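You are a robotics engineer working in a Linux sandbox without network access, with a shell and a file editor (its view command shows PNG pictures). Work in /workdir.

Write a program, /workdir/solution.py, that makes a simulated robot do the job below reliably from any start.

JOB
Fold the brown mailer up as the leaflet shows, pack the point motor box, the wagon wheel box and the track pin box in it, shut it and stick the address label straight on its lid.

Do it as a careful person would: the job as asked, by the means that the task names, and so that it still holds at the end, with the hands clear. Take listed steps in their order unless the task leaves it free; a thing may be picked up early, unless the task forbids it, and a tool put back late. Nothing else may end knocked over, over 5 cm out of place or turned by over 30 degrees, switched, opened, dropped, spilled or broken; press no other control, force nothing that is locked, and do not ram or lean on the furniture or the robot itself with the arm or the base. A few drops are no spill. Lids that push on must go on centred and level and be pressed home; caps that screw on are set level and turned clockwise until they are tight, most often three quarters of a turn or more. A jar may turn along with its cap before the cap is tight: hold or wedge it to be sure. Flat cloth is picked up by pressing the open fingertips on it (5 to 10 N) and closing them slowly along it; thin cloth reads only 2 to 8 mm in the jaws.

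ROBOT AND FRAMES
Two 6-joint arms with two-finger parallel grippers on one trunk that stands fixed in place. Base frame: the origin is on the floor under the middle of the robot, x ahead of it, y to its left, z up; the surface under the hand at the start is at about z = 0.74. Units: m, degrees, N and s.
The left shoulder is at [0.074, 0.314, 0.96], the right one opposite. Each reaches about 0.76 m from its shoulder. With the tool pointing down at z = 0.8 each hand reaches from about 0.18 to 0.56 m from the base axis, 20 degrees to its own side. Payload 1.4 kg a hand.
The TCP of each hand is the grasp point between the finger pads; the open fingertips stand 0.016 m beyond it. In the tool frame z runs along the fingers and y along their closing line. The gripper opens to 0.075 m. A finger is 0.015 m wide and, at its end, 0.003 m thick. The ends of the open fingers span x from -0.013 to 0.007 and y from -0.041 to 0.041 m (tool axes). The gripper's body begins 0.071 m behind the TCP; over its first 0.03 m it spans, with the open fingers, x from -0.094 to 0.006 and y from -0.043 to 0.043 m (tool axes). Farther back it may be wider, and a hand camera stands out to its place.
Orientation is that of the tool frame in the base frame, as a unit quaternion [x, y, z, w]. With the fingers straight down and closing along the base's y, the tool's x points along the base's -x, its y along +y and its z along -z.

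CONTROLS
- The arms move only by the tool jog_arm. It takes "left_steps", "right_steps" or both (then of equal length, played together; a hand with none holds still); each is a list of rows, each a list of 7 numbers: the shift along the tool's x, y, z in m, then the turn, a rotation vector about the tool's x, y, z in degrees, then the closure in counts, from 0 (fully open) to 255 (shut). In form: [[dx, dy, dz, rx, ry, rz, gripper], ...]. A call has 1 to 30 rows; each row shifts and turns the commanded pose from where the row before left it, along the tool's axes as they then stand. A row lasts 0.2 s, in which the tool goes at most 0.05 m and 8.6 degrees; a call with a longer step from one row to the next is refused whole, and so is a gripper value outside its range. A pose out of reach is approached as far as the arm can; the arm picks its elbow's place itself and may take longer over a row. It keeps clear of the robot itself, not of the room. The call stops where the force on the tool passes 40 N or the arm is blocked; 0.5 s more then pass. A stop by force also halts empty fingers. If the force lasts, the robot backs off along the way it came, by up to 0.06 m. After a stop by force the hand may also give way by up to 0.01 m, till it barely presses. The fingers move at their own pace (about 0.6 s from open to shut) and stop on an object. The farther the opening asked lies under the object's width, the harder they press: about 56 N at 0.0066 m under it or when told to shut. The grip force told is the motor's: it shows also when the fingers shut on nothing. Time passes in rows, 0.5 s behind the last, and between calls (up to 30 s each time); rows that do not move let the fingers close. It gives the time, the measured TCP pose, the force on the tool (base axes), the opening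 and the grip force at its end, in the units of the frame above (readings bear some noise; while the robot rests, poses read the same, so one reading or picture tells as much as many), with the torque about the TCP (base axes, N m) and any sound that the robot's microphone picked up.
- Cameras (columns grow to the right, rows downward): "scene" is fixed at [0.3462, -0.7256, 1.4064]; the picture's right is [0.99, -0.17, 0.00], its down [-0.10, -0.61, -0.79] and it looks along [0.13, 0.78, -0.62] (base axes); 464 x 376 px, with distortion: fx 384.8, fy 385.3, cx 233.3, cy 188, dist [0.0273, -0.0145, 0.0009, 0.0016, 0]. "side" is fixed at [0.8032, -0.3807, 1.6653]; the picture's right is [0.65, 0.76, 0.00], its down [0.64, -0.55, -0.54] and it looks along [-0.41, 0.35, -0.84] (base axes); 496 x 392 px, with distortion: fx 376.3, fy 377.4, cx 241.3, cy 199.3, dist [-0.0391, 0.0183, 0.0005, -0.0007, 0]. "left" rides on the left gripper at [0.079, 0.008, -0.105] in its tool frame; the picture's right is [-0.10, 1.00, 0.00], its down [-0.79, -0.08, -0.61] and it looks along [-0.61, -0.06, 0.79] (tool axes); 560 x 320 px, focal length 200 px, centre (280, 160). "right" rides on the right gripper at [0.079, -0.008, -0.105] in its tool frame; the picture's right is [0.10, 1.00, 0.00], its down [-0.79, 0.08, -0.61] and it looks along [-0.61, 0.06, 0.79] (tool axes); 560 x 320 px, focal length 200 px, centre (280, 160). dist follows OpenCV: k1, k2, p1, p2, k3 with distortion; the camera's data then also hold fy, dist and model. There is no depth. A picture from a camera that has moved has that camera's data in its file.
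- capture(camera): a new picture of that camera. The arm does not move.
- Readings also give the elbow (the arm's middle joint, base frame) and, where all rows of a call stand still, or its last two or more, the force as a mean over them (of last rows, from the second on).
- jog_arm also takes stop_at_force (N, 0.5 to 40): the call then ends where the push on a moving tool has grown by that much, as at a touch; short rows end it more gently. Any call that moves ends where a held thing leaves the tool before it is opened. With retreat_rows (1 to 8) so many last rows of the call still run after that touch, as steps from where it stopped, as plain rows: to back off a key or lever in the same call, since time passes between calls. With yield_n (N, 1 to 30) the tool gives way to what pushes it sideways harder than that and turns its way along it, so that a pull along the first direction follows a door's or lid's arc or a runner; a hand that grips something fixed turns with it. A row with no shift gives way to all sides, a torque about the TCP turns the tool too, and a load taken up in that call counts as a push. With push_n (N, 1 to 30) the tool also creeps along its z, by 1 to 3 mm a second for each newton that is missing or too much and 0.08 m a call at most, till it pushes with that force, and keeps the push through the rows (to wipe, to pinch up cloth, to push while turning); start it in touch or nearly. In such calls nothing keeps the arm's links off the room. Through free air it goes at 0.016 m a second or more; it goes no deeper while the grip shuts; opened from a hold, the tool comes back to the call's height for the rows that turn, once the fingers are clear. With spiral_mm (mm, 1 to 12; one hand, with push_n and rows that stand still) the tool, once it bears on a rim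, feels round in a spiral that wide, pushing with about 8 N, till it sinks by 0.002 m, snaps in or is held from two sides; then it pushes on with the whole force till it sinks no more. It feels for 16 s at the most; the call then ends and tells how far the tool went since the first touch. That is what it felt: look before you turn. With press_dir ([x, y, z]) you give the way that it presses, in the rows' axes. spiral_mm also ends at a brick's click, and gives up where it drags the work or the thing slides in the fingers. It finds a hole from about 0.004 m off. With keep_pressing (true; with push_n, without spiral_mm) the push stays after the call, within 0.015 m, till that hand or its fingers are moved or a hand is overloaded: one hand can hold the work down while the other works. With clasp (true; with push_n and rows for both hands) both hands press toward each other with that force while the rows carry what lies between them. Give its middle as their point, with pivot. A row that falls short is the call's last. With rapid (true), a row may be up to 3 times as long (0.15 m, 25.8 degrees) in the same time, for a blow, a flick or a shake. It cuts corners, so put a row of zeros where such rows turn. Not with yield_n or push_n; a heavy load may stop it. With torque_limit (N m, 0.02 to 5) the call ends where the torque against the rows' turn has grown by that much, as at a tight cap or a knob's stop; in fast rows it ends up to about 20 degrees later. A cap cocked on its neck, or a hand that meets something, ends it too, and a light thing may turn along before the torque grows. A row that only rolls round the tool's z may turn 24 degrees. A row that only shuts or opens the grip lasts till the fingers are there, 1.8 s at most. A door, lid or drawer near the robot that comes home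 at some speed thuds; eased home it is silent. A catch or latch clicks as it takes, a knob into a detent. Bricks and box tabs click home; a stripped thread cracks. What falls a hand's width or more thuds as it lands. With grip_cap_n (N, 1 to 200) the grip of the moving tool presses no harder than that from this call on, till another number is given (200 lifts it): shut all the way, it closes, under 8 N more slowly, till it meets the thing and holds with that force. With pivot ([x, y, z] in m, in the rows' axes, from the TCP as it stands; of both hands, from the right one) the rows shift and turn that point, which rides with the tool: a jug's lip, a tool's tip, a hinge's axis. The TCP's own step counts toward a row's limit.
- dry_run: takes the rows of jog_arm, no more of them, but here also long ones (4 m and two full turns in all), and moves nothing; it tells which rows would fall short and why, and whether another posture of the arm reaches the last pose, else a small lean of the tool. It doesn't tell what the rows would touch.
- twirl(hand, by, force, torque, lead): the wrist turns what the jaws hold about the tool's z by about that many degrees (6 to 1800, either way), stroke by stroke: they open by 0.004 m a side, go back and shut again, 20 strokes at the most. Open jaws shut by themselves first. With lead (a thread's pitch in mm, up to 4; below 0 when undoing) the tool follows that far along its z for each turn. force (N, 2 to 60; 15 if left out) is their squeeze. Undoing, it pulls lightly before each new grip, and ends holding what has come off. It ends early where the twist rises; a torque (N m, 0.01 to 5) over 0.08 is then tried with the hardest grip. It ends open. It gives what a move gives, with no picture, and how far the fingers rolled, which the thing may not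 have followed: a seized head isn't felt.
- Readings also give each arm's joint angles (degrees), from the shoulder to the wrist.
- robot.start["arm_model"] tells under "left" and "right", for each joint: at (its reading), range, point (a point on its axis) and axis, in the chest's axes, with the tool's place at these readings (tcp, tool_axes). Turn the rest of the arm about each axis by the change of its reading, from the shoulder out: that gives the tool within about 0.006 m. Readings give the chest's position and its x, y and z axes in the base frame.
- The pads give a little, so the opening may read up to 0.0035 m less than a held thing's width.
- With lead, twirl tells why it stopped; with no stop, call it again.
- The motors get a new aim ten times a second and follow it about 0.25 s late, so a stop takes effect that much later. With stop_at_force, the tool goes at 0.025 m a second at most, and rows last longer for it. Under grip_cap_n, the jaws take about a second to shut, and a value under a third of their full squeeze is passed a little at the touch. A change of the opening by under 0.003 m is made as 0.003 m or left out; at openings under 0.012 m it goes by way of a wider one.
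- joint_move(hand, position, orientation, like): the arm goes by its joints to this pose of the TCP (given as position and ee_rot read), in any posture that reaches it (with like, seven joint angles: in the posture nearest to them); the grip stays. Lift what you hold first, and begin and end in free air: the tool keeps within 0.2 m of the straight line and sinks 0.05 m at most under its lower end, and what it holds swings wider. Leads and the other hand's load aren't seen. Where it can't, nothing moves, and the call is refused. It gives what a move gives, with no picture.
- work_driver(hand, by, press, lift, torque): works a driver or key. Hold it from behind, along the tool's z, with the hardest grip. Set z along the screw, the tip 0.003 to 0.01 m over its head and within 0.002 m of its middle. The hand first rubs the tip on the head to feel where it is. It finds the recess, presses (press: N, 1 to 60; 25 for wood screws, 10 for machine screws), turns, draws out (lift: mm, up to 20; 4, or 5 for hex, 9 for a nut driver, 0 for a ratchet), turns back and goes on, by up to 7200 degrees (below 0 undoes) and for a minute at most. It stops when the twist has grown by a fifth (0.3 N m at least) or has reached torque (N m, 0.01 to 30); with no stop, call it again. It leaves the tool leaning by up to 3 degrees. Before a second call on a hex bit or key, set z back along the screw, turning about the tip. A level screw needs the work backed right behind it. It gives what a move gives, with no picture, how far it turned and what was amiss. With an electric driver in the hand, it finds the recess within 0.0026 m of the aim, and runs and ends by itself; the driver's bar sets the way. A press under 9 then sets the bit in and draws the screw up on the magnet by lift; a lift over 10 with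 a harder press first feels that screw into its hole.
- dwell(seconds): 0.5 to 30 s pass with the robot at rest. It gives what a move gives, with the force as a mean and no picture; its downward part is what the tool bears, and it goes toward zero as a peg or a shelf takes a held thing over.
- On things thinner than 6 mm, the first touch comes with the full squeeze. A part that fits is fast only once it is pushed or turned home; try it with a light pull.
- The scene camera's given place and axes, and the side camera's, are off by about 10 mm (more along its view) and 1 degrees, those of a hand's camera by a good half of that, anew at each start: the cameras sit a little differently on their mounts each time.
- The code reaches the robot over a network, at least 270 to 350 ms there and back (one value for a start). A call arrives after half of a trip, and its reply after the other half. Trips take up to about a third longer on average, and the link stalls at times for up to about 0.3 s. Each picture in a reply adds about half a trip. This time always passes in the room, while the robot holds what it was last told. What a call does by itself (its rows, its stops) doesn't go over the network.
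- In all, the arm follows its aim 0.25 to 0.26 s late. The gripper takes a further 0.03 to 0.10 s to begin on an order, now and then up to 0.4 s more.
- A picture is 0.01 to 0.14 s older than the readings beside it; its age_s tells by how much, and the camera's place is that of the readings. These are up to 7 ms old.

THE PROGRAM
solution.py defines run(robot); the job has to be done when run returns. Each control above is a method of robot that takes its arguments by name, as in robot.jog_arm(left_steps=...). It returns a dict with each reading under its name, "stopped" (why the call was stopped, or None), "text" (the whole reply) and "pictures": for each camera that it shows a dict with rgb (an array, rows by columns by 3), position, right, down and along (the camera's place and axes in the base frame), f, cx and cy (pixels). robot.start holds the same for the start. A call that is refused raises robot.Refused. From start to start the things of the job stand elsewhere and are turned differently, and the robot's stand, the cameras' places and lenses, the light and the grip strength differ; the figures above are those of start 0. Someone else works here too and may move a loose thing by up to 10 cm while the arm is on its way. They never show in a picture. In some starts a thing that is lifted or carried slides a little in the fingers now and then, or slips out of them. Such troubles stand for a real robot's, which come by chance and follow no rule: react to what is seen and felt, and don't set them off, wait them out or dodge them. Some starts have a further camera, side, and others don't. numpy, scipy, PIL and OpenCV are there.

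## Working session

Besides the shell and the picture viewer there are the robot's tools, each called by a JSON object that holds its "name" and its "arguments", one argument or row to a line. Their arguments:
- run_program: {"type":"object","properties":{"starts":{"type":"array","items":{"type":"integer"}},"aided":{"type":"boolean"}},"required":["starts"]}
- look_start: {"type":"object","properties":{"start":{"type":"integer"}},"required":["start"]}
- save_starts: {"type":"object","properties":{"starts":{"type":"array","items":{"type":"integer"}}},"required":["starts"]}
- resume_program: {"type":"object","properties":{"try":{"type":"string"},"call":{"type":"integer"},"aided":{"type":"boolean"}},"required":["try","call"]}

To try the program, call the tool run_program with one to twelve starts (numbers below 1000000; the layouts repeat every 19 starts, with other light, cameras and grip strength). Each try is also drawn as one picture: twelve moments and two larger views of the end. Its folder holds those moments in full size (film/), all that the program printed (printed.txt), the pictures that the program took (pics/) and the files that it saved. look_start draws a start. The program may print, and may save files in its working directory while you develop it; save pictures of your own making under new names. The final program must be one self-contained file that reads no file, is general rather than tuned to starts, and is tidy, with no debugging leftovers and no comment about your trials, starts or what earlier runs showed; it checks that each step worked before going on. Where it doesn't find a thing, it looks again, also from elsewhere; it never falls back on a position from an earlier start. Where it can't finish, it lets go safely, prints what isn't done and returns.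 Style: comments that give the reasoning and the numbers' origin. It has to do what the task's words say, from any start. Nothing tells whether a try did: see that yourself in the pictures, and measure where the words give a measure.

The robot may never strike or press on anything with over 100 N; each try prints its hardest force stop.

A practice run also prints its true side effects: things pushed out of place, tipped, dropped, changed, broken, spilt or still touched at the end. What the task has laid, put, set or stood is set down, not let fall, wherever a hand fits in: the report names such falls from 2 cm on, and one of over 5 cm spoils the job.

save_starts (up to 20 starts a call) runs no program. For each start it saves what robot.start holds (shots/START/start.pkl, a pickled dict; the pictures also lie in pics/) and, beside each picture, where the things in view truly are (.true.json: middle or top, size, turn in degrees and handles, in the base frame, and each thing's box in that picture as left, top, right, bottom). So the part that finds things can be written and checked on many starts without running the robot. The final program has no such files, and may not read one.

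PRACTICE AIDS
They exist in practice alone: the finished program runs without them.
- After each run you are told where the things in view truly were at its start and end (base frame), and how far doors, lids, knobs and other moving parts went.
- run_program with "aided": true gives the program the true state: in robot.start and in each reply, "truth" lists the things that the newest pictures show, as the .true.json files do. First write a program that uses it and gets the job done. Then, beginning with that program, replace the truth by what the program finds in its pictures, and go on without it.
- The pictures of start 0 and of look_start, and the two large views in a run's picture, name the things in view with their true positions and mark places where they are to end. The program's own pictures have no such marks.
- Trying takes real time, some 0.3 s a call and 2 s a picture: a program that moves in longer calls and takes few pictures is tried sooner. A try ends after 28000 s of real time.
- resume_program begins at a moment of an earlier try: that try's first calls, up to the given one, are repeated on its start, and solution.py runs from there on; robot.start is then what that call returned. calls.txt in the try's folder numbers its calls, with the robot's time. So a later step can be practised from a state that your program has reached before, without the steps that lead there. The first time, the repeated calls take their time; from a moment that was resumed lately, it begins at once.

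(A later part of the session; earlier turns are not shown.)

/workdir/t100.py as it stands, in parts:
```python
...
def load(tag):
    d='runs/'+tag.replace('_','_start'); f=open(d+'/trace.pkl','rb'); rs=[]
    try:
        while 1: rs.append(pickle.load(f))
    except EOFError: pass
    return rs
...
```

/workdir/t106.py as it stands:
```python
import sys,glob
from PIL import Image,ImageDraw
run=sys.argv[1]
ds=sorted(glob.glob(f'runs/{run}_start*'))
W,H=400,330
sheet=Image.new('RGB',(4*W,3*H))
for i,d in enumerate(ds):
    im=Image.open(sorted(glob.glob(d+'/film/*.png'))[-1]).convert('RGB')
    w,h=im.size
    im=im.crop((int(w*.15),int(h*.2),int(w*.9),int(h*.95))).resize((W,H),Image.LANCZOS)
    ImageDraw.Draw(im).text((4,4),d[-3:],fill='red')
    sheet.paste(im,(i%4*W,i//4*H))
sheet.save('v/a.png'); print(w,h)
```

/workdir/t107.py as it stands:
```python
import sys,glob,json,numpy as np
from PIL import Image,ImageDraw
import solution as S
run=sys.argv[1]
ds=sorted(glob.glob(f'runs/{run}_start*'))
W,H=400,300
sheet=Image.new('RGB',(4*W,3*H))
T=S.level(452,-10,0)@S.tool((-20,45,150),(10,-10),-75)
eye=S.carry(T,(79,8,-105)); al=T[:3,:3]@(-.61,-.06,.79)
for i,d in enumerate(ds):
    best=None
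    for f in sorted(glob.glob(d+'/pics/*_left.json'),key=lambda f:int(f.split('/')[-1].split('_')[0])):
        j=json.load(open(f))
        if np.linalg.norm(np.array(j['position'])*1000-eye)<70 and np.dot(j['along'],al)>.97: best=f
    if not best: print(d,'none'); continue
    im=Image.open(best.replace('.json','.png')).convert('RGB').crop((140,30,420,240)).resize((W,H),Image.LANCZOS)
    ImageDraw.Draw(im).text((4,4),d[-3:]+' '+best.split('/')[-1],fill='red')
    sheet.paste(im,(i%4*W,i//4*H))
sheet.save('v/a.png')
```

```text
truly, at the start (base frame, m): brown mailer middle [0.261, -0.016, 0.741], turned -83.0 degrees; point motor box middle [0.244, 0.361, 0.754], turned 97.0 degrees; brown mailer inside top [0.265, -0.015, 0.743], turned -83.0 degrees; wagon wheel box middle [0.325, 0.37, 0.754], turned 97.0 degrees; track pin box middle [0.407, 0.38, 0.754], turned 97.0 degrees; address label middle [0.364, -0.367, 0.815], turned -69.0 degrees; label feeder middle [0.404, -0.351, 0.777], turned -69.0 degrees; order board middle [0.323, 0.37, 0.743], turned 97.0 degrees; brown mailer right inner wall middle [0.286, -0.223, 0.741], turned to 0.0 degrees (shut 90.0, open 0.0); brown mailer left inner wall middle [0.235, 0.192, 0.741], turned to 0.0 degrees (shut 90.0, open 0.0); brown mailer right wall top middle [0.282, -0.184, 0.741], turned to 0.0 degrees (shut 90.0, open 0.0); brown mailer left wall top middle [0.24, 0.153, 0.741], turned to 0.0 degrees (shut 90.0, open 0.0); brown mailer left back ear middle [0.337, 0.11, 0.741], turned to 0.0 degrees (shut 90.0, open 0.0); brown mailer right outer wall middle [0.277, -0.145, 0.741], turned to -0.0 degrees (shut 90.0, open 0.0); brown mailer left lid wing middle [0.43, 0.115, 0.741], turned to 0.0 degrees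 (shut 90.0, open 0.0); brown mailer left outer wall middle [0.245, 0.113, 0.741], turned to -0.0 degrees (shut 90.0, open 0.0)
truly, at the end (base frame, m): address label middle [0.447, -0.034, 0.814], turned -92.0 degrees; order board middle [0.323, 0.37, 0.743], turned 97.0 degrees; label feeder middle [0.404, -0.351, 0.777], turned -69.0 degrees; brown mailer left wall top middle [0.452, 0.08, 0.814], turned to 94.6 degrees (shut 90.0, open 0.0); brown mailer left outer wall middle [0.452, 0.083, 0.778], turned to 89.7 degrees (shut 90.0, open 0.0); brown mailer left inner wall middle [0.452, 0.076, 0.778], turned to 84.8 degrees (shut 90.0, open 0.0); brown mailer left lid wing middle [0.454, 0.072, 0.785], turned to 89.2 degrees (shut 90.0, open 0.0); brown mailer front wall middle [0.393, -0.009, 0.778], turned to 89.3 degrees (shut 90.0, open 0.0); brown mailer tuck flap middle [0.396, -0.009, 0.777], turned to 88.3 degrees (shut 90.0, open 0.0); brown mailer lid middle [0.45, -0.011, 0.812], turned to 91.4 degrees (shut 90.0, open 0.0); brown mailer right wall top middle [0.448, -0.101, 0.814], turned to 93.1 degrees (shut 90.0, open 0.0)
truly, parts that move: brown mailer right inner wall turns from 90 (shut) to 0 (open) degrees: 0 at the start, -0.3 to 110.3 on the way, 86.4 at the end; brown mailer left inner wall turns from 90 (shut) to 0 (open) degrees: 0 at the start, -0.8 to 107.3 on the way, 84.8 at the end; brown mailer right wall top turns from 90 (shut) to 0 (open) degrees: 0 at the start, -0.4 to 99.6 on the way, 93.1 at the end; brown mailer left wall top turns from 90 (shut) to 0 (open) degrees: 0 at the start, -0.8 to 99.1 on the way, 94.6 at the end; brown mailer left back ear turns from 90 (shut) to 0 (open) degrees: 0 at the start, 0 to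 163.5 on the way, 89.5 at the end; brown mailer right outer wall turns from 90 (shut) to 0 (open) degrees: -0 at the start, -0.1 to 90.3 on the way, 89.6 at the end; brown mailer left lid wing turns from 90 (shut) to 0 (open) degrees: 0 at the start, -2.1 to 89.2 on the way, 89.2 at the end; brown mailer left outer wall turns from 90 (shut) to 0 (open) degrees: -0 at the start, -2.5 to 90.3 on the way, 89.7 at the end
The mailer is folded, packed, shut and labelled.

start 187: the program ran to its end; ended at 1314 s after 956 calls; force stops 0; side effects: none; picture: runs/118_start187/film.png
truly, at the start (base frame, m): brown mailer middle [0.25, 0.027, 0.741], turned -73.0 degrees; point motor box middle [0.386, 0.494, 0.754], turned -22.0 degrees; brown mailer inside top [0.254, 0.028, 0.743], turned -73.0 degrees; wagon wheel box middle [0.355, 0.419, 0.754], turned -22.0 degrees; track pin box middle [0.324, 0.343, 0.754], turned -22.0 degrees; address label middle [0.4, -0.355, 0.815], turned -96.0 degrees; brown mailer right outer wall middle [0.288, -0.097, 0.741], turned to -0.0 degrees (shut 90.0, open 0.0); brown mailer back wall middle [0.34, 0.054, 0.741], turned to -0.0 degrees (shut 90.0, open 0.0); brown mailer right back ear middle [0.371, -0.057, 0.741], turned to 0.0 degrees (shut 90.0, open 0.0); order board middle [0.356, 0.42, 0.743], turned -22.0 degrees; brown mailer front wall middle [0.162, 0.001, 0.741], turned to 0.0 degrees (shut 90.0, open 0.0); brown mailer right front ear middle [0.196, -0.109, 0.741], turned to -0.0 degrees (shut 90.0, open 0.0); brown mailer right wall top middle [0.299, -0.135, 0.741], turned to 0.0 degrees (shut 90.0, open 0.0); brown mailer left inner wall middle [0.19, 0.227, 0.741], turned to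 0.0 degrees (shut 90.0, open 0.0); brown mailer right inner wall middle [0.311, -0.173, 0.741], turned to 0.0 degrees (shut 90.0, open 0.0); brown mailer left wall top middle [0.201, 0.19, 0.741], turned to 0.0 degrees (shut 90.0, open 0.0)
truly, at the end (base frame, m): address label middle [0.446, -0.037, 0.814], turned -94.0 degrees; label feeder middle [0.443, -0.36, 0.777], turned -96.0 degrees; order board middle [0.359, 0.422, 0.743], turned -22.0 degrees; brown mailer right wall top middle [0.44, -0.104, 0.814], turned to 93.2 degrees (shut 90.0, open 0.0); brown mailer right outer wall middle [0.44, -0.107, 0.778], turned to 89.6 degrees (shut 90.0, open 0.0); brown mailer right inner wall middle [0.441, -0.1, 0.778], turned to 86.5 degrees (shut 90.0, open 0.0); brown mailer left wall top middle [0.454, 0.076, 0.814], turned to 93.7 degrees (shut 90.0, open 0.0); brown mailer left outer wall middle [0.454, 0.079, 0.778], turned to 89.6 degrees (shut 90.0, open 0.0); brown mailer left inner wall middle [0.453, 0.072, 0.778], turned to 85.7 degrees (shut 90.0, open 0.0); brown mailer left lid wing middle [0.455, 0.068, 0.785], turned to 89.2 degrees (shut 90.0, open 0.0); brown mailer lid middle [0.447, -0.014, 0.812], turned to 91.4 degrees (shut 90.0, open 0.0); brown mailer front wall middle [0.39, -0.01, 0.778], turned to 89.3 degrees (shut 90.0, open 0.0); brown mailer tuck flap middle [0.393, -0.01, 0.777], turned to 88.2 degrees (shut 90.0, open 0.0); brown mailer back wall middle [0.503, -0.018, 0.778], turned to 91.0 degrees (shut 90.0, open 0.0)
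truly, parts that move: brown mailer right outer wall turns from 90 (shut) to 0 (open) degrees: -0 at the start, -0.5 to 90.3 on the way, 89.6 at the end; brown mailer back wall turns from 90 (shut) to 0 (open) degrees: -0 at the start, -0 to 92.4 on the way, 91 at the end; brown mailer right back ear turns from 90 (shut) to 0 (open) degrees: 0 at the start, 0 to 165.6 on the way, 89.5 at the end; brown mailer front wall turns from 90 (shut) to 0 (open) degrees: 0 at the start, 0 to 161.2 on the way, 89.3 at the end; brown mailer right front ear turns from 90 (shut) to 0 (open) degrees: -0 at the start, -69.7 to 160.5 on the way, 89.5 at the end; brown mailer right wall top turns from 90 (shut) to 0 (open) degrees: 0 at the start, -1.1 to 99.3 on the way, 93.2 at the end; brown mailer left inner wall turns from 90 (shut) to 0 (open) degrees: 0 at the start, 0 to 109 on the way, 85.7 at the end; brown mailer right inner wall turns from 90 (shut) to 0 (open) degrees: 0 at the start, -1.1 to 109.9 on the way, 86.5 at the end
packing the point motor box: the left arm was stopped on its way: stopped in row 5 (left hand): the held thing left the tool; the commanded pose is now the measured one
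packing the point motor box: it does not stay where it was seen
The mailer is folded, packed, shut and labelled.

start 188: the program ran to its end; ended at 1236 s after 828 calls; force stops 0; side effects: none; picture: runs/118_start188/film.png
truly, at the start (base frame, m): brown mailer middle [0.442, -0.122, 0.741], turned -106.0 degrees; point motor box middle [0.484, 0.228, 0.754], turned 111.0 degrees; brown mailer inside top [0.446, -0.123, 0.743], turned -106.0 degrees; wagon wheel box middle [0.56, 0.258, 0.754], turned 111.0 degrees; track pin box middle [0.636, 0.288, 0.754], turned 111.0 degrees; address label middle [0.525, -0.422, 0.815], turned -117.0 degrees; brown mailer right front ear middle [0.322, -0.207, 0.741], turned to -0.0 degrees (shut 90.0, open 0.0); brown mailer front wall middle [0.353, -0.096, 0.741], turned to 0.0 degrees (shut 90.0, open 0.0); brown mailer right outer wall middle [0.406, -0.247, 0.741], turned to -0.0 degrees (shut 90.0, open 0.0); brown mailer right wall top middle [0.395, -0.285, 0.741], turned to 0.0 degrees (shut 90.0, open 0.0); brown mailer right inner wall middle [0.384, -0.323, 0.741], turned to 0.0 degrees (shut 90.0, open 0.0); brown mailer right back ear middle [0.498, -0.258, 0.741], turned to 0.0 degrees (shut 90.0, open 0.0); brown mailer back wall middle [0.531, -0.147, 0.741], turned to -0.0 degrees (shut 90.0, open 0.0); brown mailer left front ear middle [0.385, 0.014, 0.741], turned to -0.0 degrees (shut 90.0, open 0.0); brown mailer left outer wall middle [0.477, 0.003, 0.741], turned to -0.0 degrees (shut 90.0, open 0.0); brown mailer left back ear middle [0.562, -0.036, 0.741], turned to 0.0 degrees (shut 90.0, open 0.0)
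truly, at the end (base frame, m): address label middle [0.448, -0.031, 0.814], turned -92.0 degrees; label feeder middle [0.563, -0.442, 0.777], turned -117.0 degrees; brown mailer right wall top middle [0.446, -0.099, 0.814], turned to 93.8 degrees (shut 90.0, open 0.0); order board middle [0.56, 0.261, 0.743], turned 110.0 degrees; brown mailer right outer wall middle [0.446, -0.102, 0.778], turned to 89.6 degrees (shut 90.0, open 0.0); brown mailer left wall top middle [0.452, 0.081, 0.814], turned to 94.7 degrees (shut 90.0, open 0.0); brown mailer right inner wall middle [0.446, -0.095, 0.778], turned to 85.6 degrees (shut 90.0, open 0.0); brown mailer left outer wall middle [0.453, 0.085, 0.778], turned to 89.7 degrees (shut 90.0, open 0.0); brown mailer left inner wall middle [0.452, 0.078, 0.778], turned to 84.8 degrees (shut 90.0, open 0.0); brown mailer lid middle [0.449, -0.009, 0.812], turned to 91.4 degrees (shut 90.0, open 0.0); brown mailer front wall middle [0.392, -0.007, 0.778], turned to 89.3 degrees (shut 90.0, open 0.0); brown mailer tuck flap middle [0.395, -0.007, 0.777], turned to 88.2 degrees (shut 90.0, open 0.0); brown mailer back wall middle [0.505, -0.011, 0.778], turned to 91.0 degrees (shut 90.0, open 0.0)
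truly, parts that move: brown mailer right front ear turns from 90 (shut) to 0 (open) degrees: -0 at the start, -42.7 to 161.5 on the way, 89.5 at the end; brown mailer front wall turns from 90 (shut) to 0 (open) degrees: 0 at the start, 0 to 153.5 on the way, 89.3 at the end; brown mailer right outer wall turns from 90 (shut) to 0 (open) degrees: -0 at the start, -0.1 to 90.3 on the way, 89.6 at the end; brown mailer right wall top turns from 90 (shut) to 0 (open) degrees: 0 at the start, -0.3 to 99.5 on the way, 93.8 at the end; brown mailer right inner wall turns from 90 (shut) to 0 (open) degrees: 0 at the start, -0.4 to 109.2 on the way, 85.6 at the end; brown mailer right back ear turns from 90 (shut) to 0 (open) degrees: 0 at the start, 0 to 164.1 on the way, 89.5 at the end; brown mailer back wall turns from 90 (shut) to 0 (open) degrees: -0 at the start, -0 to 92.4 on the way, 91 at the end; brown mailer left front ear turns from 90 (shut) to 0 (open) degrees: -0 at the start, -42.7 to 161.1 on the way, 89.5 at the end
The mailer is folded, packed, shut and labelled.

start 189: the program ran to its end; ended at 1299 s after 887 calls; force stops 0; side effects: none; picture: runs/118_start189/film.png
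truly, at the start (base frame, m): brown mailer middle [0.308, 0.026, 0.741], turned -89.0 degrees; point motor box middle [0.353, 0.404, 0.754], turned 99.0 degrees; brown mailer inside top [0.312, 0.026, 0.743], turned -89.0 degrees; wagon wheel box middle [0.434, 0.416, 0.754], turned 99.0 degrees; track pin box middle [0.515, 0.428, 0.754], turned 99.0 degrees; address label middle [0.414, -0.32, 0.815], turned -116.0 degrees; brown mailer front wall middle [0.216, 0.024, 0.741], turned to 0.0 degrees (shut 90.0, open 0.0); brown mailer right front ear middle [0.219, -0.091, 0.741], turned to -0.0 degrees (shut 90.0, open 0.0); brown mailer right outer wall middle [0.311, -0.104, 0.741], turned to -0.0 degrees (shut 90.0, open 0.0); brown mailer back wall middle [0.401, 0.028, 0.741], turned to -0.0 degrees (shut 90.0, open 0.0); brown mailer left front ear middle [0.214, 0.139, 0.741], turned to -0.0 degrees (shut 90.0, open 0.0); brown mailer left outer wall middle [0.306, 0.156, 0.741], turned to -0.0 degrees (shut 90.0, open 0.0); brown mailer right wall top middle [0.312, -0.144, 0.741], turned to 0.0 degrees (shut 90.0, open 0.0); brown mailer right back ear middle [0.402, -0.087, 0.741], turned to 0.0 degrees (shut 90.0, open 0.0); brown mailer left back ear middle [0.397, 0.143, 0.741], turned to 0.0 degrees (shut 90.0, open 0.0); brown mailer left wall top middle [0.305, 0.196, 0.741], turned to 0.0 degrees (shut 90.0, open 0.0)
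truly, at the end (base frame, m): address label middle [0.445, -0.036, 0.814], turned -92.0 degrees; order board middle [0.432, 0.416, 0.743], turned 99.0 degrees; brown mailer left wall top middle [0.452, 0.075, 0.814], turned to 92.8 degrees (shut 90.0, open 0.0); brown mailer left outer wall middle [0.452, 0.079, 0.778], turned to 89.6 degrees (shut 90.0, open 0.0); brown mailer left inner wall middle [0.451, 0.072, 0.778], turned to 86.7 degrees (shut 90.0, open 0.0); brown mailer left lid wing middle [0.453, 0.067, 0.785], turned to 89.1 degrees (shut 90.0, open 0.0); label feeder middle [0.454, -0.338, 0.777], turned -116.0 degrees; brown mailer front wall middle [0.39, -0.012, 0.778], turned to 89.3 degrees (shut 90.0, open 0.0); brown mailer tuck flap middle [0.393, -0.012, 0.777], turned to 88.3 degrees (shut 90.0, open 0.0); brown mailer lid middle [0.447, -0.015, 0.812], turned to 91.4 degrees (shut 90.0, open 0.0)
truly, parts that move: brown mailer front wall turns from 90 (shut) to 0 (open) degrees: 0 at the start, 0 to 156 on the way, 89.3 at the end; brown mailer right front ear turns from 90 (shut) to 0 (open) degrees: -0 at the start, -51.8 to 161.4 on the way, 89.5 at the end; brown mailer right outer wall turns from 90 (shut) to 0 (open) degrees: -0 at the start, -0.2 to 90.3 on the way, 89.6 at the end; brown mailer back wall turns from 90 (shut) to 0 (open) degrees: -0 at the start, -0 to 92.4 on the way, 91 at the end; brown mailer left front ear turns from 90 (shut) to 0 (open) degrees: -0 at the start, -30.8 to 160.7 on the way, 89.5 at the end; brown mailer left outer wall turns from 90 (shut) to 0 (open) degrees: -0 at the start, -1.8 to 90.3 on the way, 89.6 at the end; brown mailer right wall top turns from 90 (shut) to 0 (open) degrees: 0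 at the start, -0.7 to 99.2 on the way, 92.8 at the end; brown mailer right back ear turns from 90 (shut) to 0 (open) degrees: 0 at the start, 0 to 165.4 on the way, 89.5 at the end
packing the wagon wheel box: it does not stay where it was seen
The mailer is folded, packed, shut and labelled.

start 190: the program ran to its end; ended at 1226 s after 854 calls; force stops 0; side effects: none; picture: runs/118_start190/film.png
truly, at the start (base frame, m): brown mailer middle [0.381, -0.015, 0.741], turned -89.0 degrees; point motor box middle [0.573, 0.393, 0.754], turned -5.0 degrees; brown mailer inside top [0.385, -0.015, 0.743], turned -89.0 degrees; wagon wheel box middle [0.565, 0.311, 0.754], turned -5.0 degrees; track pin box middle [0.557, 0.229, 0.754], turned -5.0 degrees; address label middle [0.507, -0.368, 0.815], turned -97.0 degrees; brown mailer right inner wall middle [0.383, -0.224, 0.741], turned to 0.0 degrees (shut 90.0, open 0.0); label feeder middle [0.55, -0.373, 0.777], turned -97.0 degrees; brown mailer right wall top middle [0.383, -0.185, 0.741], turned to 0.0 degrees (shut 90.0, open 0.0); brown mailer right front ear middle [0.291, -0.131, 0.741], turned to -0.0 degrees (shut 90.0, open 0.0); brown mailer right outer wall middle [0.382, -0.145, 0.741], turned to -0.0 degrees (shut 90.0, open 0.0); order board middle [0.565, 0.313, 0.743], turned -5.0 degrees; brown mailer left inner wall middle [0.379, 0.194, 0.741], turned to 0.0 degrees (shut 90.0, open 0.0); brown mailer right back ear middle [0.474, -0.13, 0.741], turned to 0.0 degrees (shut 90.0, open 0.0)
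truly, at the end (base frame, m): address label middle [0.461, -0.044, 0.814], turned -94.0 degrees; label feeder middle [0.55, -0.373, 0.777], turned -97.0 degrees; brown mailer right wall top middle [0.456, -0.11, 0.814], turned to 94.1 degrees (shut 90.0, open 0.0); order board middle [0.568, 0.313, 0.743], turned -5.0 degrees; brown mailer right outer wall middle [0.456, -0.113, 0.778], turned to 89.6 degrees (shut 90.0, open 0.0); brown mailer right lid wing middle [0.459, -0.102, 0.785], turned to 89.2 degrees (shut 90.0, open 0.0); brown mailer right inner wall middle [0.457, -0.106, 0.778], turned to 85.3 degrees (shut 90.0, open 0.0); brown mailer left wall top middle [0.469, 0.07, 0.814], turned to 93.5 degrees (shut 90.0, open 0.0); brown mailer left outer wall middle [0.469, 0.074, 0.778], turned to 89.6 degrees (shut 90.0, open 0.0); brown mailer left inner wall middle [0.469, 0.066, 0.778], turned to 85.9 degrees (shut 90.0, open 0.0); brown mailer lid middle [0.463, -0.02, 0.812], turned to 91.4 degrees (shut 90.0, open 0.0); brown mailer back wall middle [0.518, -0.024, 0.778], turned to 91.0 degrees (shut 90.0, open 0.0); brown mailer front wall middle [0.406, -0.016, 0.778], turned to 89.4 degrees (shut 90.0, open 0.0)
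truly, parts that move: brown mailer right inner wall turns from 90 (shut) to 0 (open) degrees: 0 at the start, -0.7 to 107.7 on the way, 85.3 at the end; brown mailer right wall top turns from 90 (shut) to 0 (open) degrees: 0 at the start, -0.6 to 99.3 on the way, 94.1 at the end; brown mailer right front ear turns from 90 (shut) to 0 (open) degrees: -0 at the start, -53.5 to 160.9 on the way, 89.5 at the end; brown mailer right outer wall turns from 90 (shut) to 0 (open) degrees: -0 at the start, -0.1 to 90.3 on the way, 89.6 at the end; brown mailer left inner wall turns from 90 (shut) to 0 (open) degrees: 0 at the start, -0.1 to 107.9 on the way, 85.9 at the end; brown mailer right back ear turns from 90 (shut) to 0 (open) degrees: 0 at the start, 0 to 162.2 on the way, 89.5 at the end; brown mailer left wall top turns from 90 (shut) to 0 (open) degrees: 0 at the start, 0 to 98.9 on the way, 93.5 at the end; brown mailer left outer wall turns from 90 (shut) to 0 (open) degrees: -0 at the start, -1.8 to 90.3 on the way, 89.6 at the end
The mailer is folded, packed, shut and labelled.

start 191: the program ran to its end; ended at 1282 s after 892 calls; force stops 2, the hardest at 40 N; side effects: none; picture: runs/118_start191/film.png
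truly, at the start (base frame, m): brown mailer middle [0.28, 0.033, 0.741], turned -68.0 degrees; point motor box middle [0.298, 0.508, 0.754], turned 14.0 degrees; brown mailer inside top [0.284, 0.034, 0.743], turned -68.0 degrees; wagon wheel box middle [0.318, 0.429, 0.754], turned 14.0 degrees; track pin box middle [0.338, 0.349, 0.754], turned 14.0 degrees; address label middle [0.411, -0.299, 0.815], turned -113.0 degrees; brown mailer front wall middle [0.194, -0.001, 0.741], turned to -0.0 degrees (shut 90.0, open 0.0); brown mailer right outer wall middle [0.328, -0.088, 0.741], turned to -0.0 degrees (shut 90.0, open 0.0); brown mailer back wall middle [0.367, 0.067, 0.741], turned to -0.0 degrees (shut 90.0, open 0.0); brown mailer right front ear middle [0.237, -0.108, 0.741], turned to -0.0 degrees (shut 90.0, open 0.0); brown mailer left outer wall middle [0.232, 0.154, 0.741], turned to -0.0 degrees (shut 90.0, open 0.0); brown mailer right back ear middle [0.408, -0.04, 0.741], turned to 0.0 degrees (shut 90.0, open 0.0); brown mailer left front ear middle [0.153, 0.106, 0.741], turned to -0.0 degrees (shut 90.0, open 0.0); brown mailer left inner wall middle [0.203, 0.227, 0.741], turned to 0.0 degrees (shut 90.0, open 0.0); brown mailer right wall top middle [0.343, -0.125, 0.741], turned to 0.0 degrees (shut 90.0, open 0.0); brown mailer left back ear middle [0.323, 0.174, 0.741], turned to 0.0 degrees (shut 90.0, open 0.0)
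truly, at the end (base frame, m): address label middle [0.446, -0.033, 0.814], turned -92.0 degrees; order board middle [0.319, 0.432, 0.743], turned 14.0 degrees; label feeder middle [0.451, -0.315, 0.777], turned -113.0 degrees; brown mailer right wall top middle [0.443, -0.101, 0.814], turned to 94.7 degrees (shut 90.0, open 0.0); brown mailer right outer wall middle [0.443, -0.104, 0.778], turned to 89.7 degrees (shut 90.0, open 0.0); brown mailer right inner wall middle [0.443, -0.097, 0.778], turned to 84.7 degrees (shut 90.0, open 0.0); brown mailer left wall top middle [0.451, 0.079, 0.814], turned to 93.0 degrees (shut 90.0, open 0.0); brown mailer left outer wall middle [0.451, 0.083, 0.778], turned to 89.6 degrees (shut 90.0, open 0.0); brown mailer left inner wall middle [0.451, 0.076, 0.778], turned to 86.6 degrees (shut 90.0, open 0.0); brown mailer left lid wing middle [0.453, 0.072, 0.785], turned to 89.0 degrees (shut 90.0, open 0.0); brown mailer lid middle [0.447, -0.011, 0.812], turned to 91.4 degrees (shut 90.0, open 0.0); brown mailer front wall middle [0.39, -0.008, 0.778], turned to 89.4 degrees (shut 90.0, open 0.0); brown mailer tuck flap middle [0.393, -0.008, 0.777], turned to 88.2 degrees (shut 90.0, open 0.0); brown mailer back wall middle [0.503, -0.013, 0.778], turned to 91.0 degrees (shut 90.0, open 0.0)
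truly, parts that move: brown mailer front wall turns from 90 (shut) to 0 (open) degrees: -0 at the start, -0 to 162.5 on the way, 89.4 at the end; brown mailer right outer wall turns from 90 (shut) to 0 (open) degrees: -0 at the start, -0.4 to 90.3 on the way, 89.7 at the end; brown mailer back wall turns from 90 (shut) to 0 (open) degrees: -0 at the start, -0 to 92.4 on the way, 91 at the end; brown mailer right front ear turns from 90 (shut) to 0 (open) degrees: -0 at the start, -76.1 to 160.5 on the way, 89.5 at the end; brown mailer left outer wall turns from 90 (shut) to 0 (open) degrees: -0 at the start, -1.2 to 90.2 on the way, 89.6 at the end; brown mailer right back ear turns from 90 (shut) to 0 (open) degrees: 0 at the start, 0 to 167.1 on the way, 89.5 at the end; brown mailer left front ear turns from 90 (shut) to 0 (open) degrees: -0 at the start, -76.1 to 160.6 on the way, 89.5 at the end; brown mailer left inner wall turns from 90 (shut) to 0 (open) degrees: 0 at the start, 0 to 110.4 on the way, 86.6 at the end
shutting the lid: the left arm was stopped on its way: stopped in row 21 (left hand): the force on the tool passed its limit at 40 N (the readings are from after the stop); the commanded pose is now the measured one
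The mailer is folded, packed, shut and labelled.
```

```bash
cd /workdir && cp solution.py v/solution_118.py && cp -r src v/src_118 && python3 t106.py 118 && cp v/a.png v/b.png && python3 t107.py 118
```

```text
640 400
```

View /workdir/v/b.png

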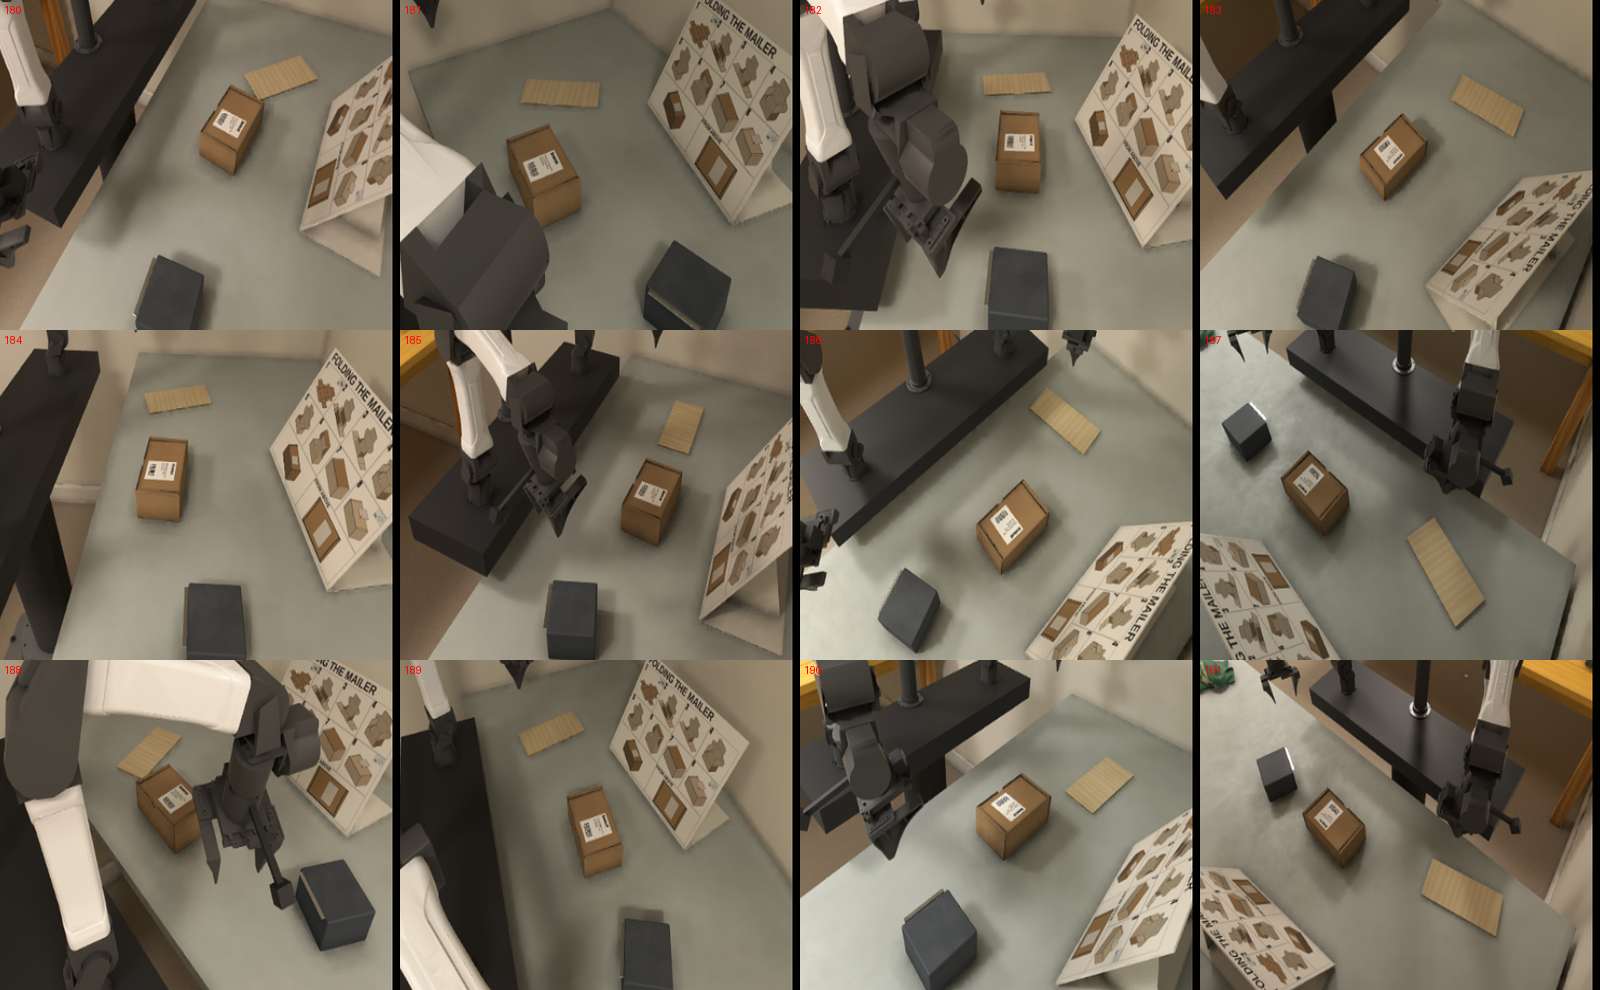

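View /workdir/v/a.png

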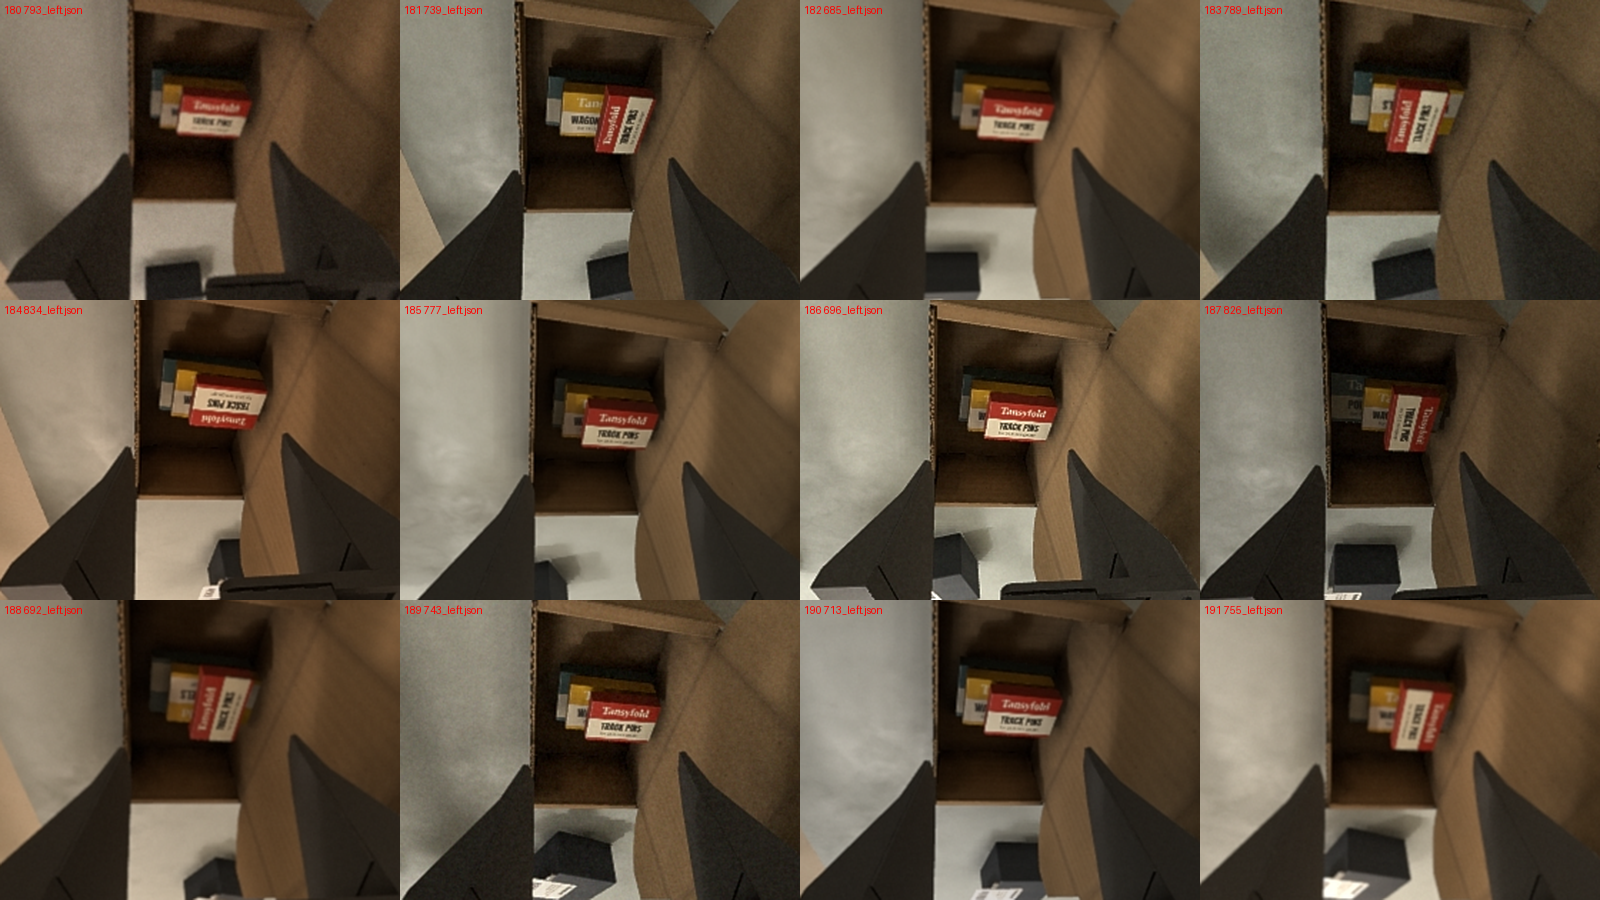

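```bash
cd /workdir && cat pp.py | head -30; sed -n '1,3p' runs/118_start191/calls.txt; grep -n -i "stop\|force" runs/118_start191/calls.txt | head; cat runs/118_start191/printed.txt; ls runs/118_start191/film; ls runs/118_start191/pics | grep png | sort -n | tail -60 | tr '\n' ' '; cat runs/118_start191/pics/755_left.json
```

```text
"""pp RUN_START:n1c,n2c+... [cols] [zoom]: saved pictures (built runs) at or after each number"""
import sys,glob,cv2,numpy as np,os
ims=[]; k=float(sys.argv[3]) if len(sys.argv)>3 else 1
for spec in sys.argv[1].split('+'):
    d,ns=spec.split(':')
    for n in ns.split(','):
        cam={'s':'scene','d':'side','l':'left','r':'right'}[n[-1]]
        fs=sorted((int(os.path.basename(f).split('_')[0]),f) for f in glob.glob('runs/'+d.replace('_','_start')+f'/pics/*_{cam}.png'))
        i,f=next((x for x in fs if x[0]>=int(n[:-1])),fs[-1]); im=cv2.resize((255*(cv2.imread(f)/255.)**.75).astype(np.uint8),None,fx=k,fy=k,interpolation=cv2.INTER_CUBIC)
        im=im[::-1,::-1].copy() if n[-1] in 'lr' else im; cv2.putText(im,f'{d} {i}',(5,15),0,.5,(255,0,0),1); ims.append(im)
c=int(sys.argv[2]) if len(sys.argv)>2 else 3
H,W=max(i.shape[0] for i in ims),max(i.shape[1] for i in ims); ims=[np.pad(i,((0,H-i.shape[0]),(0,W-i.shape[1]),(0,0))) for i in ims]
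while len(ims)%c: ims.append(0*ims[0])
cv2.imwrite('v/a.png',np.vstack([np.hstack(ims[i:i+c]) for i in range(0,len(ims),c)]))
1 2.6 s jog_arm
2 6.0 s jog_arm
3 6.4 s capture
shutting the lid: the left arm was stopped on its way: stopped in row 21 (left hand): the force on the tool passed its limit at 40 N (the readings are from after the stop); the commanded pose is now the measured one
The mailer is folded, packed, shut and labelled.
00_0s.png
01_107s.png
02_273s.png
03_404s.png
04_489s.png
05_640s.png
06_727s.png
07_914s.png
08_1048s.png
09_1130s.png
10_1179s.png
11_1282s.png
689_left.png 693_left.png 703_left.png 707_left.png 717_left.png 720_left.png 723_left.png 727_left.png 736_left.png 741_left.png 751_left.png 755_left.png 757_left.png 758_scene.png 762_right.png 776_left.png 777_scene.png 778_side.png 779_right.png 782_right.png 792_left.png 802_left.png 803_scene.png 805_right.png 812_left.png 819_left.png 820_scene.png 821_side.png 823_left.png 824_scene.png 825_side.png 826_right.png 828_left.png 829_scene.png 830_side.png 831_right.png 833_left.png 834_scene.png 835_side.png 836_right.png 843_left.png 852_left.png 853_scene.png 854_side.png 855_right.png 860_left.png 861_scene.png 862_side.png 863_right.png 864_scene.png 865_side.png 867_right.png 876_right.png 890_right.png 900_left.png 911_right.png 925_right.png 928_right.png 929_scene.png 930_side.png {"position": [0.4027, 0.1334, 0.9905], "right": [0.9763, 0.1763, 0.1255], "down": [0.0156, -0.636, 0.7715], "along": [0.2157, -0.7513, -0.6237], "f": 200.0, "cx": 280.0, "cy": 160.0, "age_s": 0.054}
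```

View /workdir/runs/118_start191/film.png

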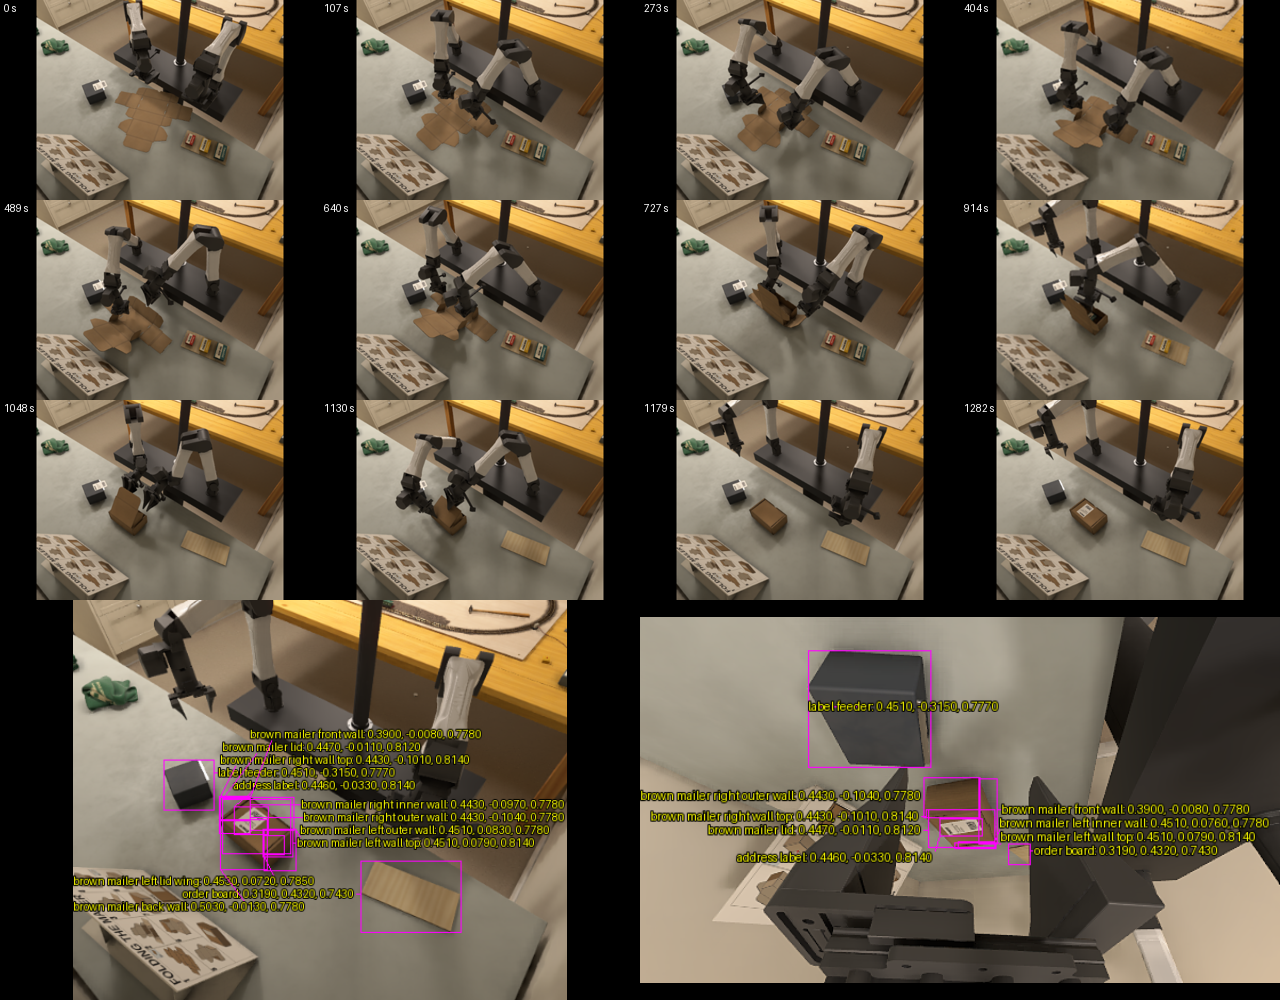

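```bash
cd /workdir && awk '$2>1095 && $2<1200' runs/118_start191/calls.txt | tr '\n' ';'; echo; for n in 812 819 823 828 833 843 852 860; do python3 -c "
import json;j=json.load(open('runs/118_start191/pics/${n}_left.json'));print($n,j['position'],j['along'])"; done; python3 pp.py 118_191:833l,834s,835d,843l,852l,853s 3 1
```

```text
764 1095.2 s capture;765 1095.7 s capture;766 1097.7 s jog_arm;767 1098.0 s capture;768 1099.3 s jog_arm;769 1100.4 s jog_arm;770 1101.5 s jog_arm;771 1102.5 s jog_arm;772 1104.5 s jog_arm;773 1111.1 s jog_arm;774 1111.4 s capture;775 1112.6 s jog_arm;776 1113.7 s jog_arm;777 1114.7 s jog_arm;778 1115.7 s jog_arm;779 1117.3 s jog_arm;780 1120.4 s jog_arm;781 1120.7 s capture;782 1121.2 s capture;783 1121.7 s capture;784 1124.4 s jog_arm;785 1124.7 s capture;786 1125.2 s capture;787 1125.7 s capture;788 1126.8 s capture;789 1129.6 s jog_arm;790 1129.9 s capture;791 1130.4 s capture;792 1130.8 s capture;793 1132.1 s capture;794 1135.0 s jog_arm;795 1135.3 s capture;796 1135.8 s capture;797 1136.3 s capture;798 1137.4 s capture;799 1140.2 s jog_arm;800 1142.2 s jog_arm;801 1145.0 s jog_arm;802 1146.5 s jog_arm;803 1148.0 s jog_arm;804 1151.5 s jog_arm;805 1151.8 s capture;806 1153.0 s jog_arm;807 1154.0 s jog_arm;808 1155.9 s jog_arm;809 1156.9 s jog_arm;810 1157.9 s jog_arm;811 1159.2 s jog_arm;812 1160.2 s jog_arm;813 1161.6 s jog_arm;814 1161.9 s capture;815 1162.4 s capture;816 1163.6 s capture;817 1165.0 s capture;818 1171.8 s jog_arm;819 1173.3 s jog_arm;820 1175.0 s jog_arm;821 1178.3 s jog_arm;822 1178.6 s capture;823 1179.1 s capture;824 1180.3 s capture;825 1181.8 s capture;826 1183.7 s capture;827 1184.1 s capture;828 1188.0 s jog_arm;829 1188.4 s capture;830 1189.6 s jog_arm;831 1190.6 s jog_arm;832 1191.6 s jog_arm;833 1192.7 s jog_arm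;834 1194.7 s jog_arm;835 1197.1 s jog_arm;836 1198.2 s jog_arm;837 1199.2 s jog_arm;838 1199.5 s capture;
812 [0.4341, 0.1245, 0.9999] [-0.0792, -0.8997, -0.4292]
819 [0.4057, 0.1229, 0.9282] [0.0658, -0.9004, -0.43]
823 [0.4029, 0.1214, 0.9185] [0.1551, -0.905, -0.3962]
828 [0.4048, 0.1201, 0.9082] [0.1341, -0.9112, -0.3895]
833 [0.4059, 0.1191, 0.9076] [0.1189, -0.9111, -0.3945]
843 [0.3167, 0.0282, 0.9508] [0.7411, -0.2859, -0.6075]
852 [0.3136, 0.0253, 0.9322] [0.753, -0.2838, -0.5937]
860 [0.2811, 0.4806, 1.034] [0.3091, -0.794, -0.5234]
```

View /workdir/v/a.png

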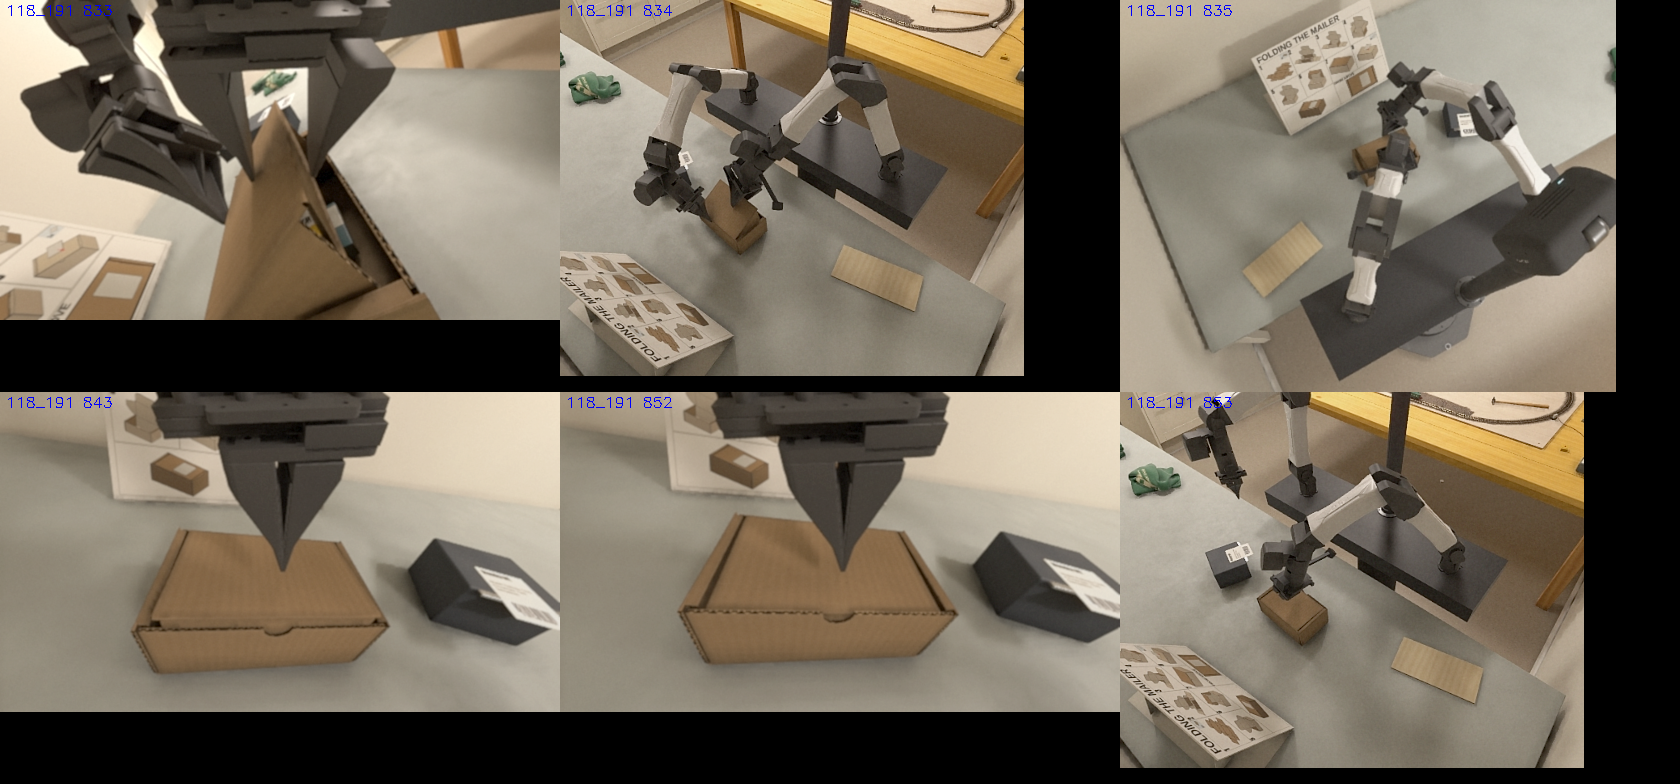

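```bash
cd /workdir && cat lg | head -20; ./lg 115_159 tuck shut 60 220 | tail -14; sed -n 1,25p tr.py; ls runs/115_start159
```

```text
#!/bin/bash
# lg RUN_START fromtag totag [n]
awk -v a="^CHECK $2 " -v b="^CHECK $3 " '$0~a{p=1} p{print} $0~b{p=0}' runs/${1/_/_start}/log.txt | grep -Ev '^ *[~^]|^  File|^    [a-z_.]+(\(| =|$)|^    (raise|return|yield|for|if|try)|^Traceback|Ltop=90.*ZZZ' | sed -E 's/\. / /g; s/\.\]/]/g; s/  */ /g; s/\[ /[/g; s/ [LR](top|inner)=90\/[0-9]+//g' | cut -c1-${5:-140} | head -${4:-40}
 steer 0 44.3 [-1.3 -3 -1.6] [20.2 -9.3]
 STOP 829 stopped in row 2 (left hand): the held thing left the tool; the commanded pose is now the measured one
[834] look 4v 0.76/378 e[0 -1 -0] lid=60/60 tuck=121/128
 felt 0 60.0 123.5
 steer 0 42.3 [-1.6 -3.2 -2.2] [18.9 -11.4]
 STOP 835 stopped in row 2 (left hand): the held thing left the tool; the commanded pose is now the measured one
[840] look 4v 0.77/385 e[1 -0 0] lid=64/63 tuck=129/130
 felt 0 63.8 124.7
[847] approach 1v 0.87/203 e[3 -0 0]
 bear 0 10 [-0.5 0.7 3.3] 828.8
 bear 0 10 [-1.5 0.1 3.9] 827.1
 bear 0 10 [-0.1 1.2 9.6] 826.4
[860] check 4v 0.79/886 e[3 -1 1] lid=89/91 tuck=90/88
CHECK shut 860 1405s cpu80 [453 -11] 2
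"""tr RUN_START a b [w]: trace of calls (tip in the mailer's frame, or base with w)"""
import sys
from h import *
d='runs/'+sys.argv[1].replace('_','_start'); a,b=int(sys.argv[2]),int(sys.argv[3]); f=open(d+'/trace.pkl','rb'); rs=[]
try:
    while 1: rs.append(pickle.load(f))
except EOFError: pass
I=lambda v:'['+' '.join('%d'%round(x) for x in v)+']'
for r,nx in zip(rs,rs[1:]+rs[-1:]):
    n,who,hs,A,F,heard,st=r
    if a<=n<=b:
        F=np.eye(4) if F is None or len(sys.argv)>4 else F; s=f'{n} {who}'
        for h in HANDS:
            x=A[h]; y=nx[3][h]
            if h in hs: s+=f" {h[0]}{I(carry(inverse(F)@x['now'],TIP))} F{I(x['force'])} w{x['w']:.0f} g{x['g']:.0f} lead{I(gap(x['read']@pose(TIP),y['bias']@y['before']@pose(TIP)))}"
            elif np.linalg.norm(x['force'])>4: s+=f" ({h[0]} F{I(x['force'])})"
        print(s,heard or '',(st or '')[:50])
calls.txt
ck_back.pkl
ck_cal.pkl
ck_ears.pkl
ck_front.pkl
ck_last.pkl
ck_left.pkl
ck_motor.pkl
ck_pin.pkl
ck_shut.pkl
ck_stuck.pkl
ck_tray.pkl
ck_tuck.pkl
ck_twisted.pkl
ck_wheel.pkl
ck_wings.pkl
film
film.png
log.txt
notes.txt
pics
printed.txt
solution.py
trace.pkl
views.pkl
```

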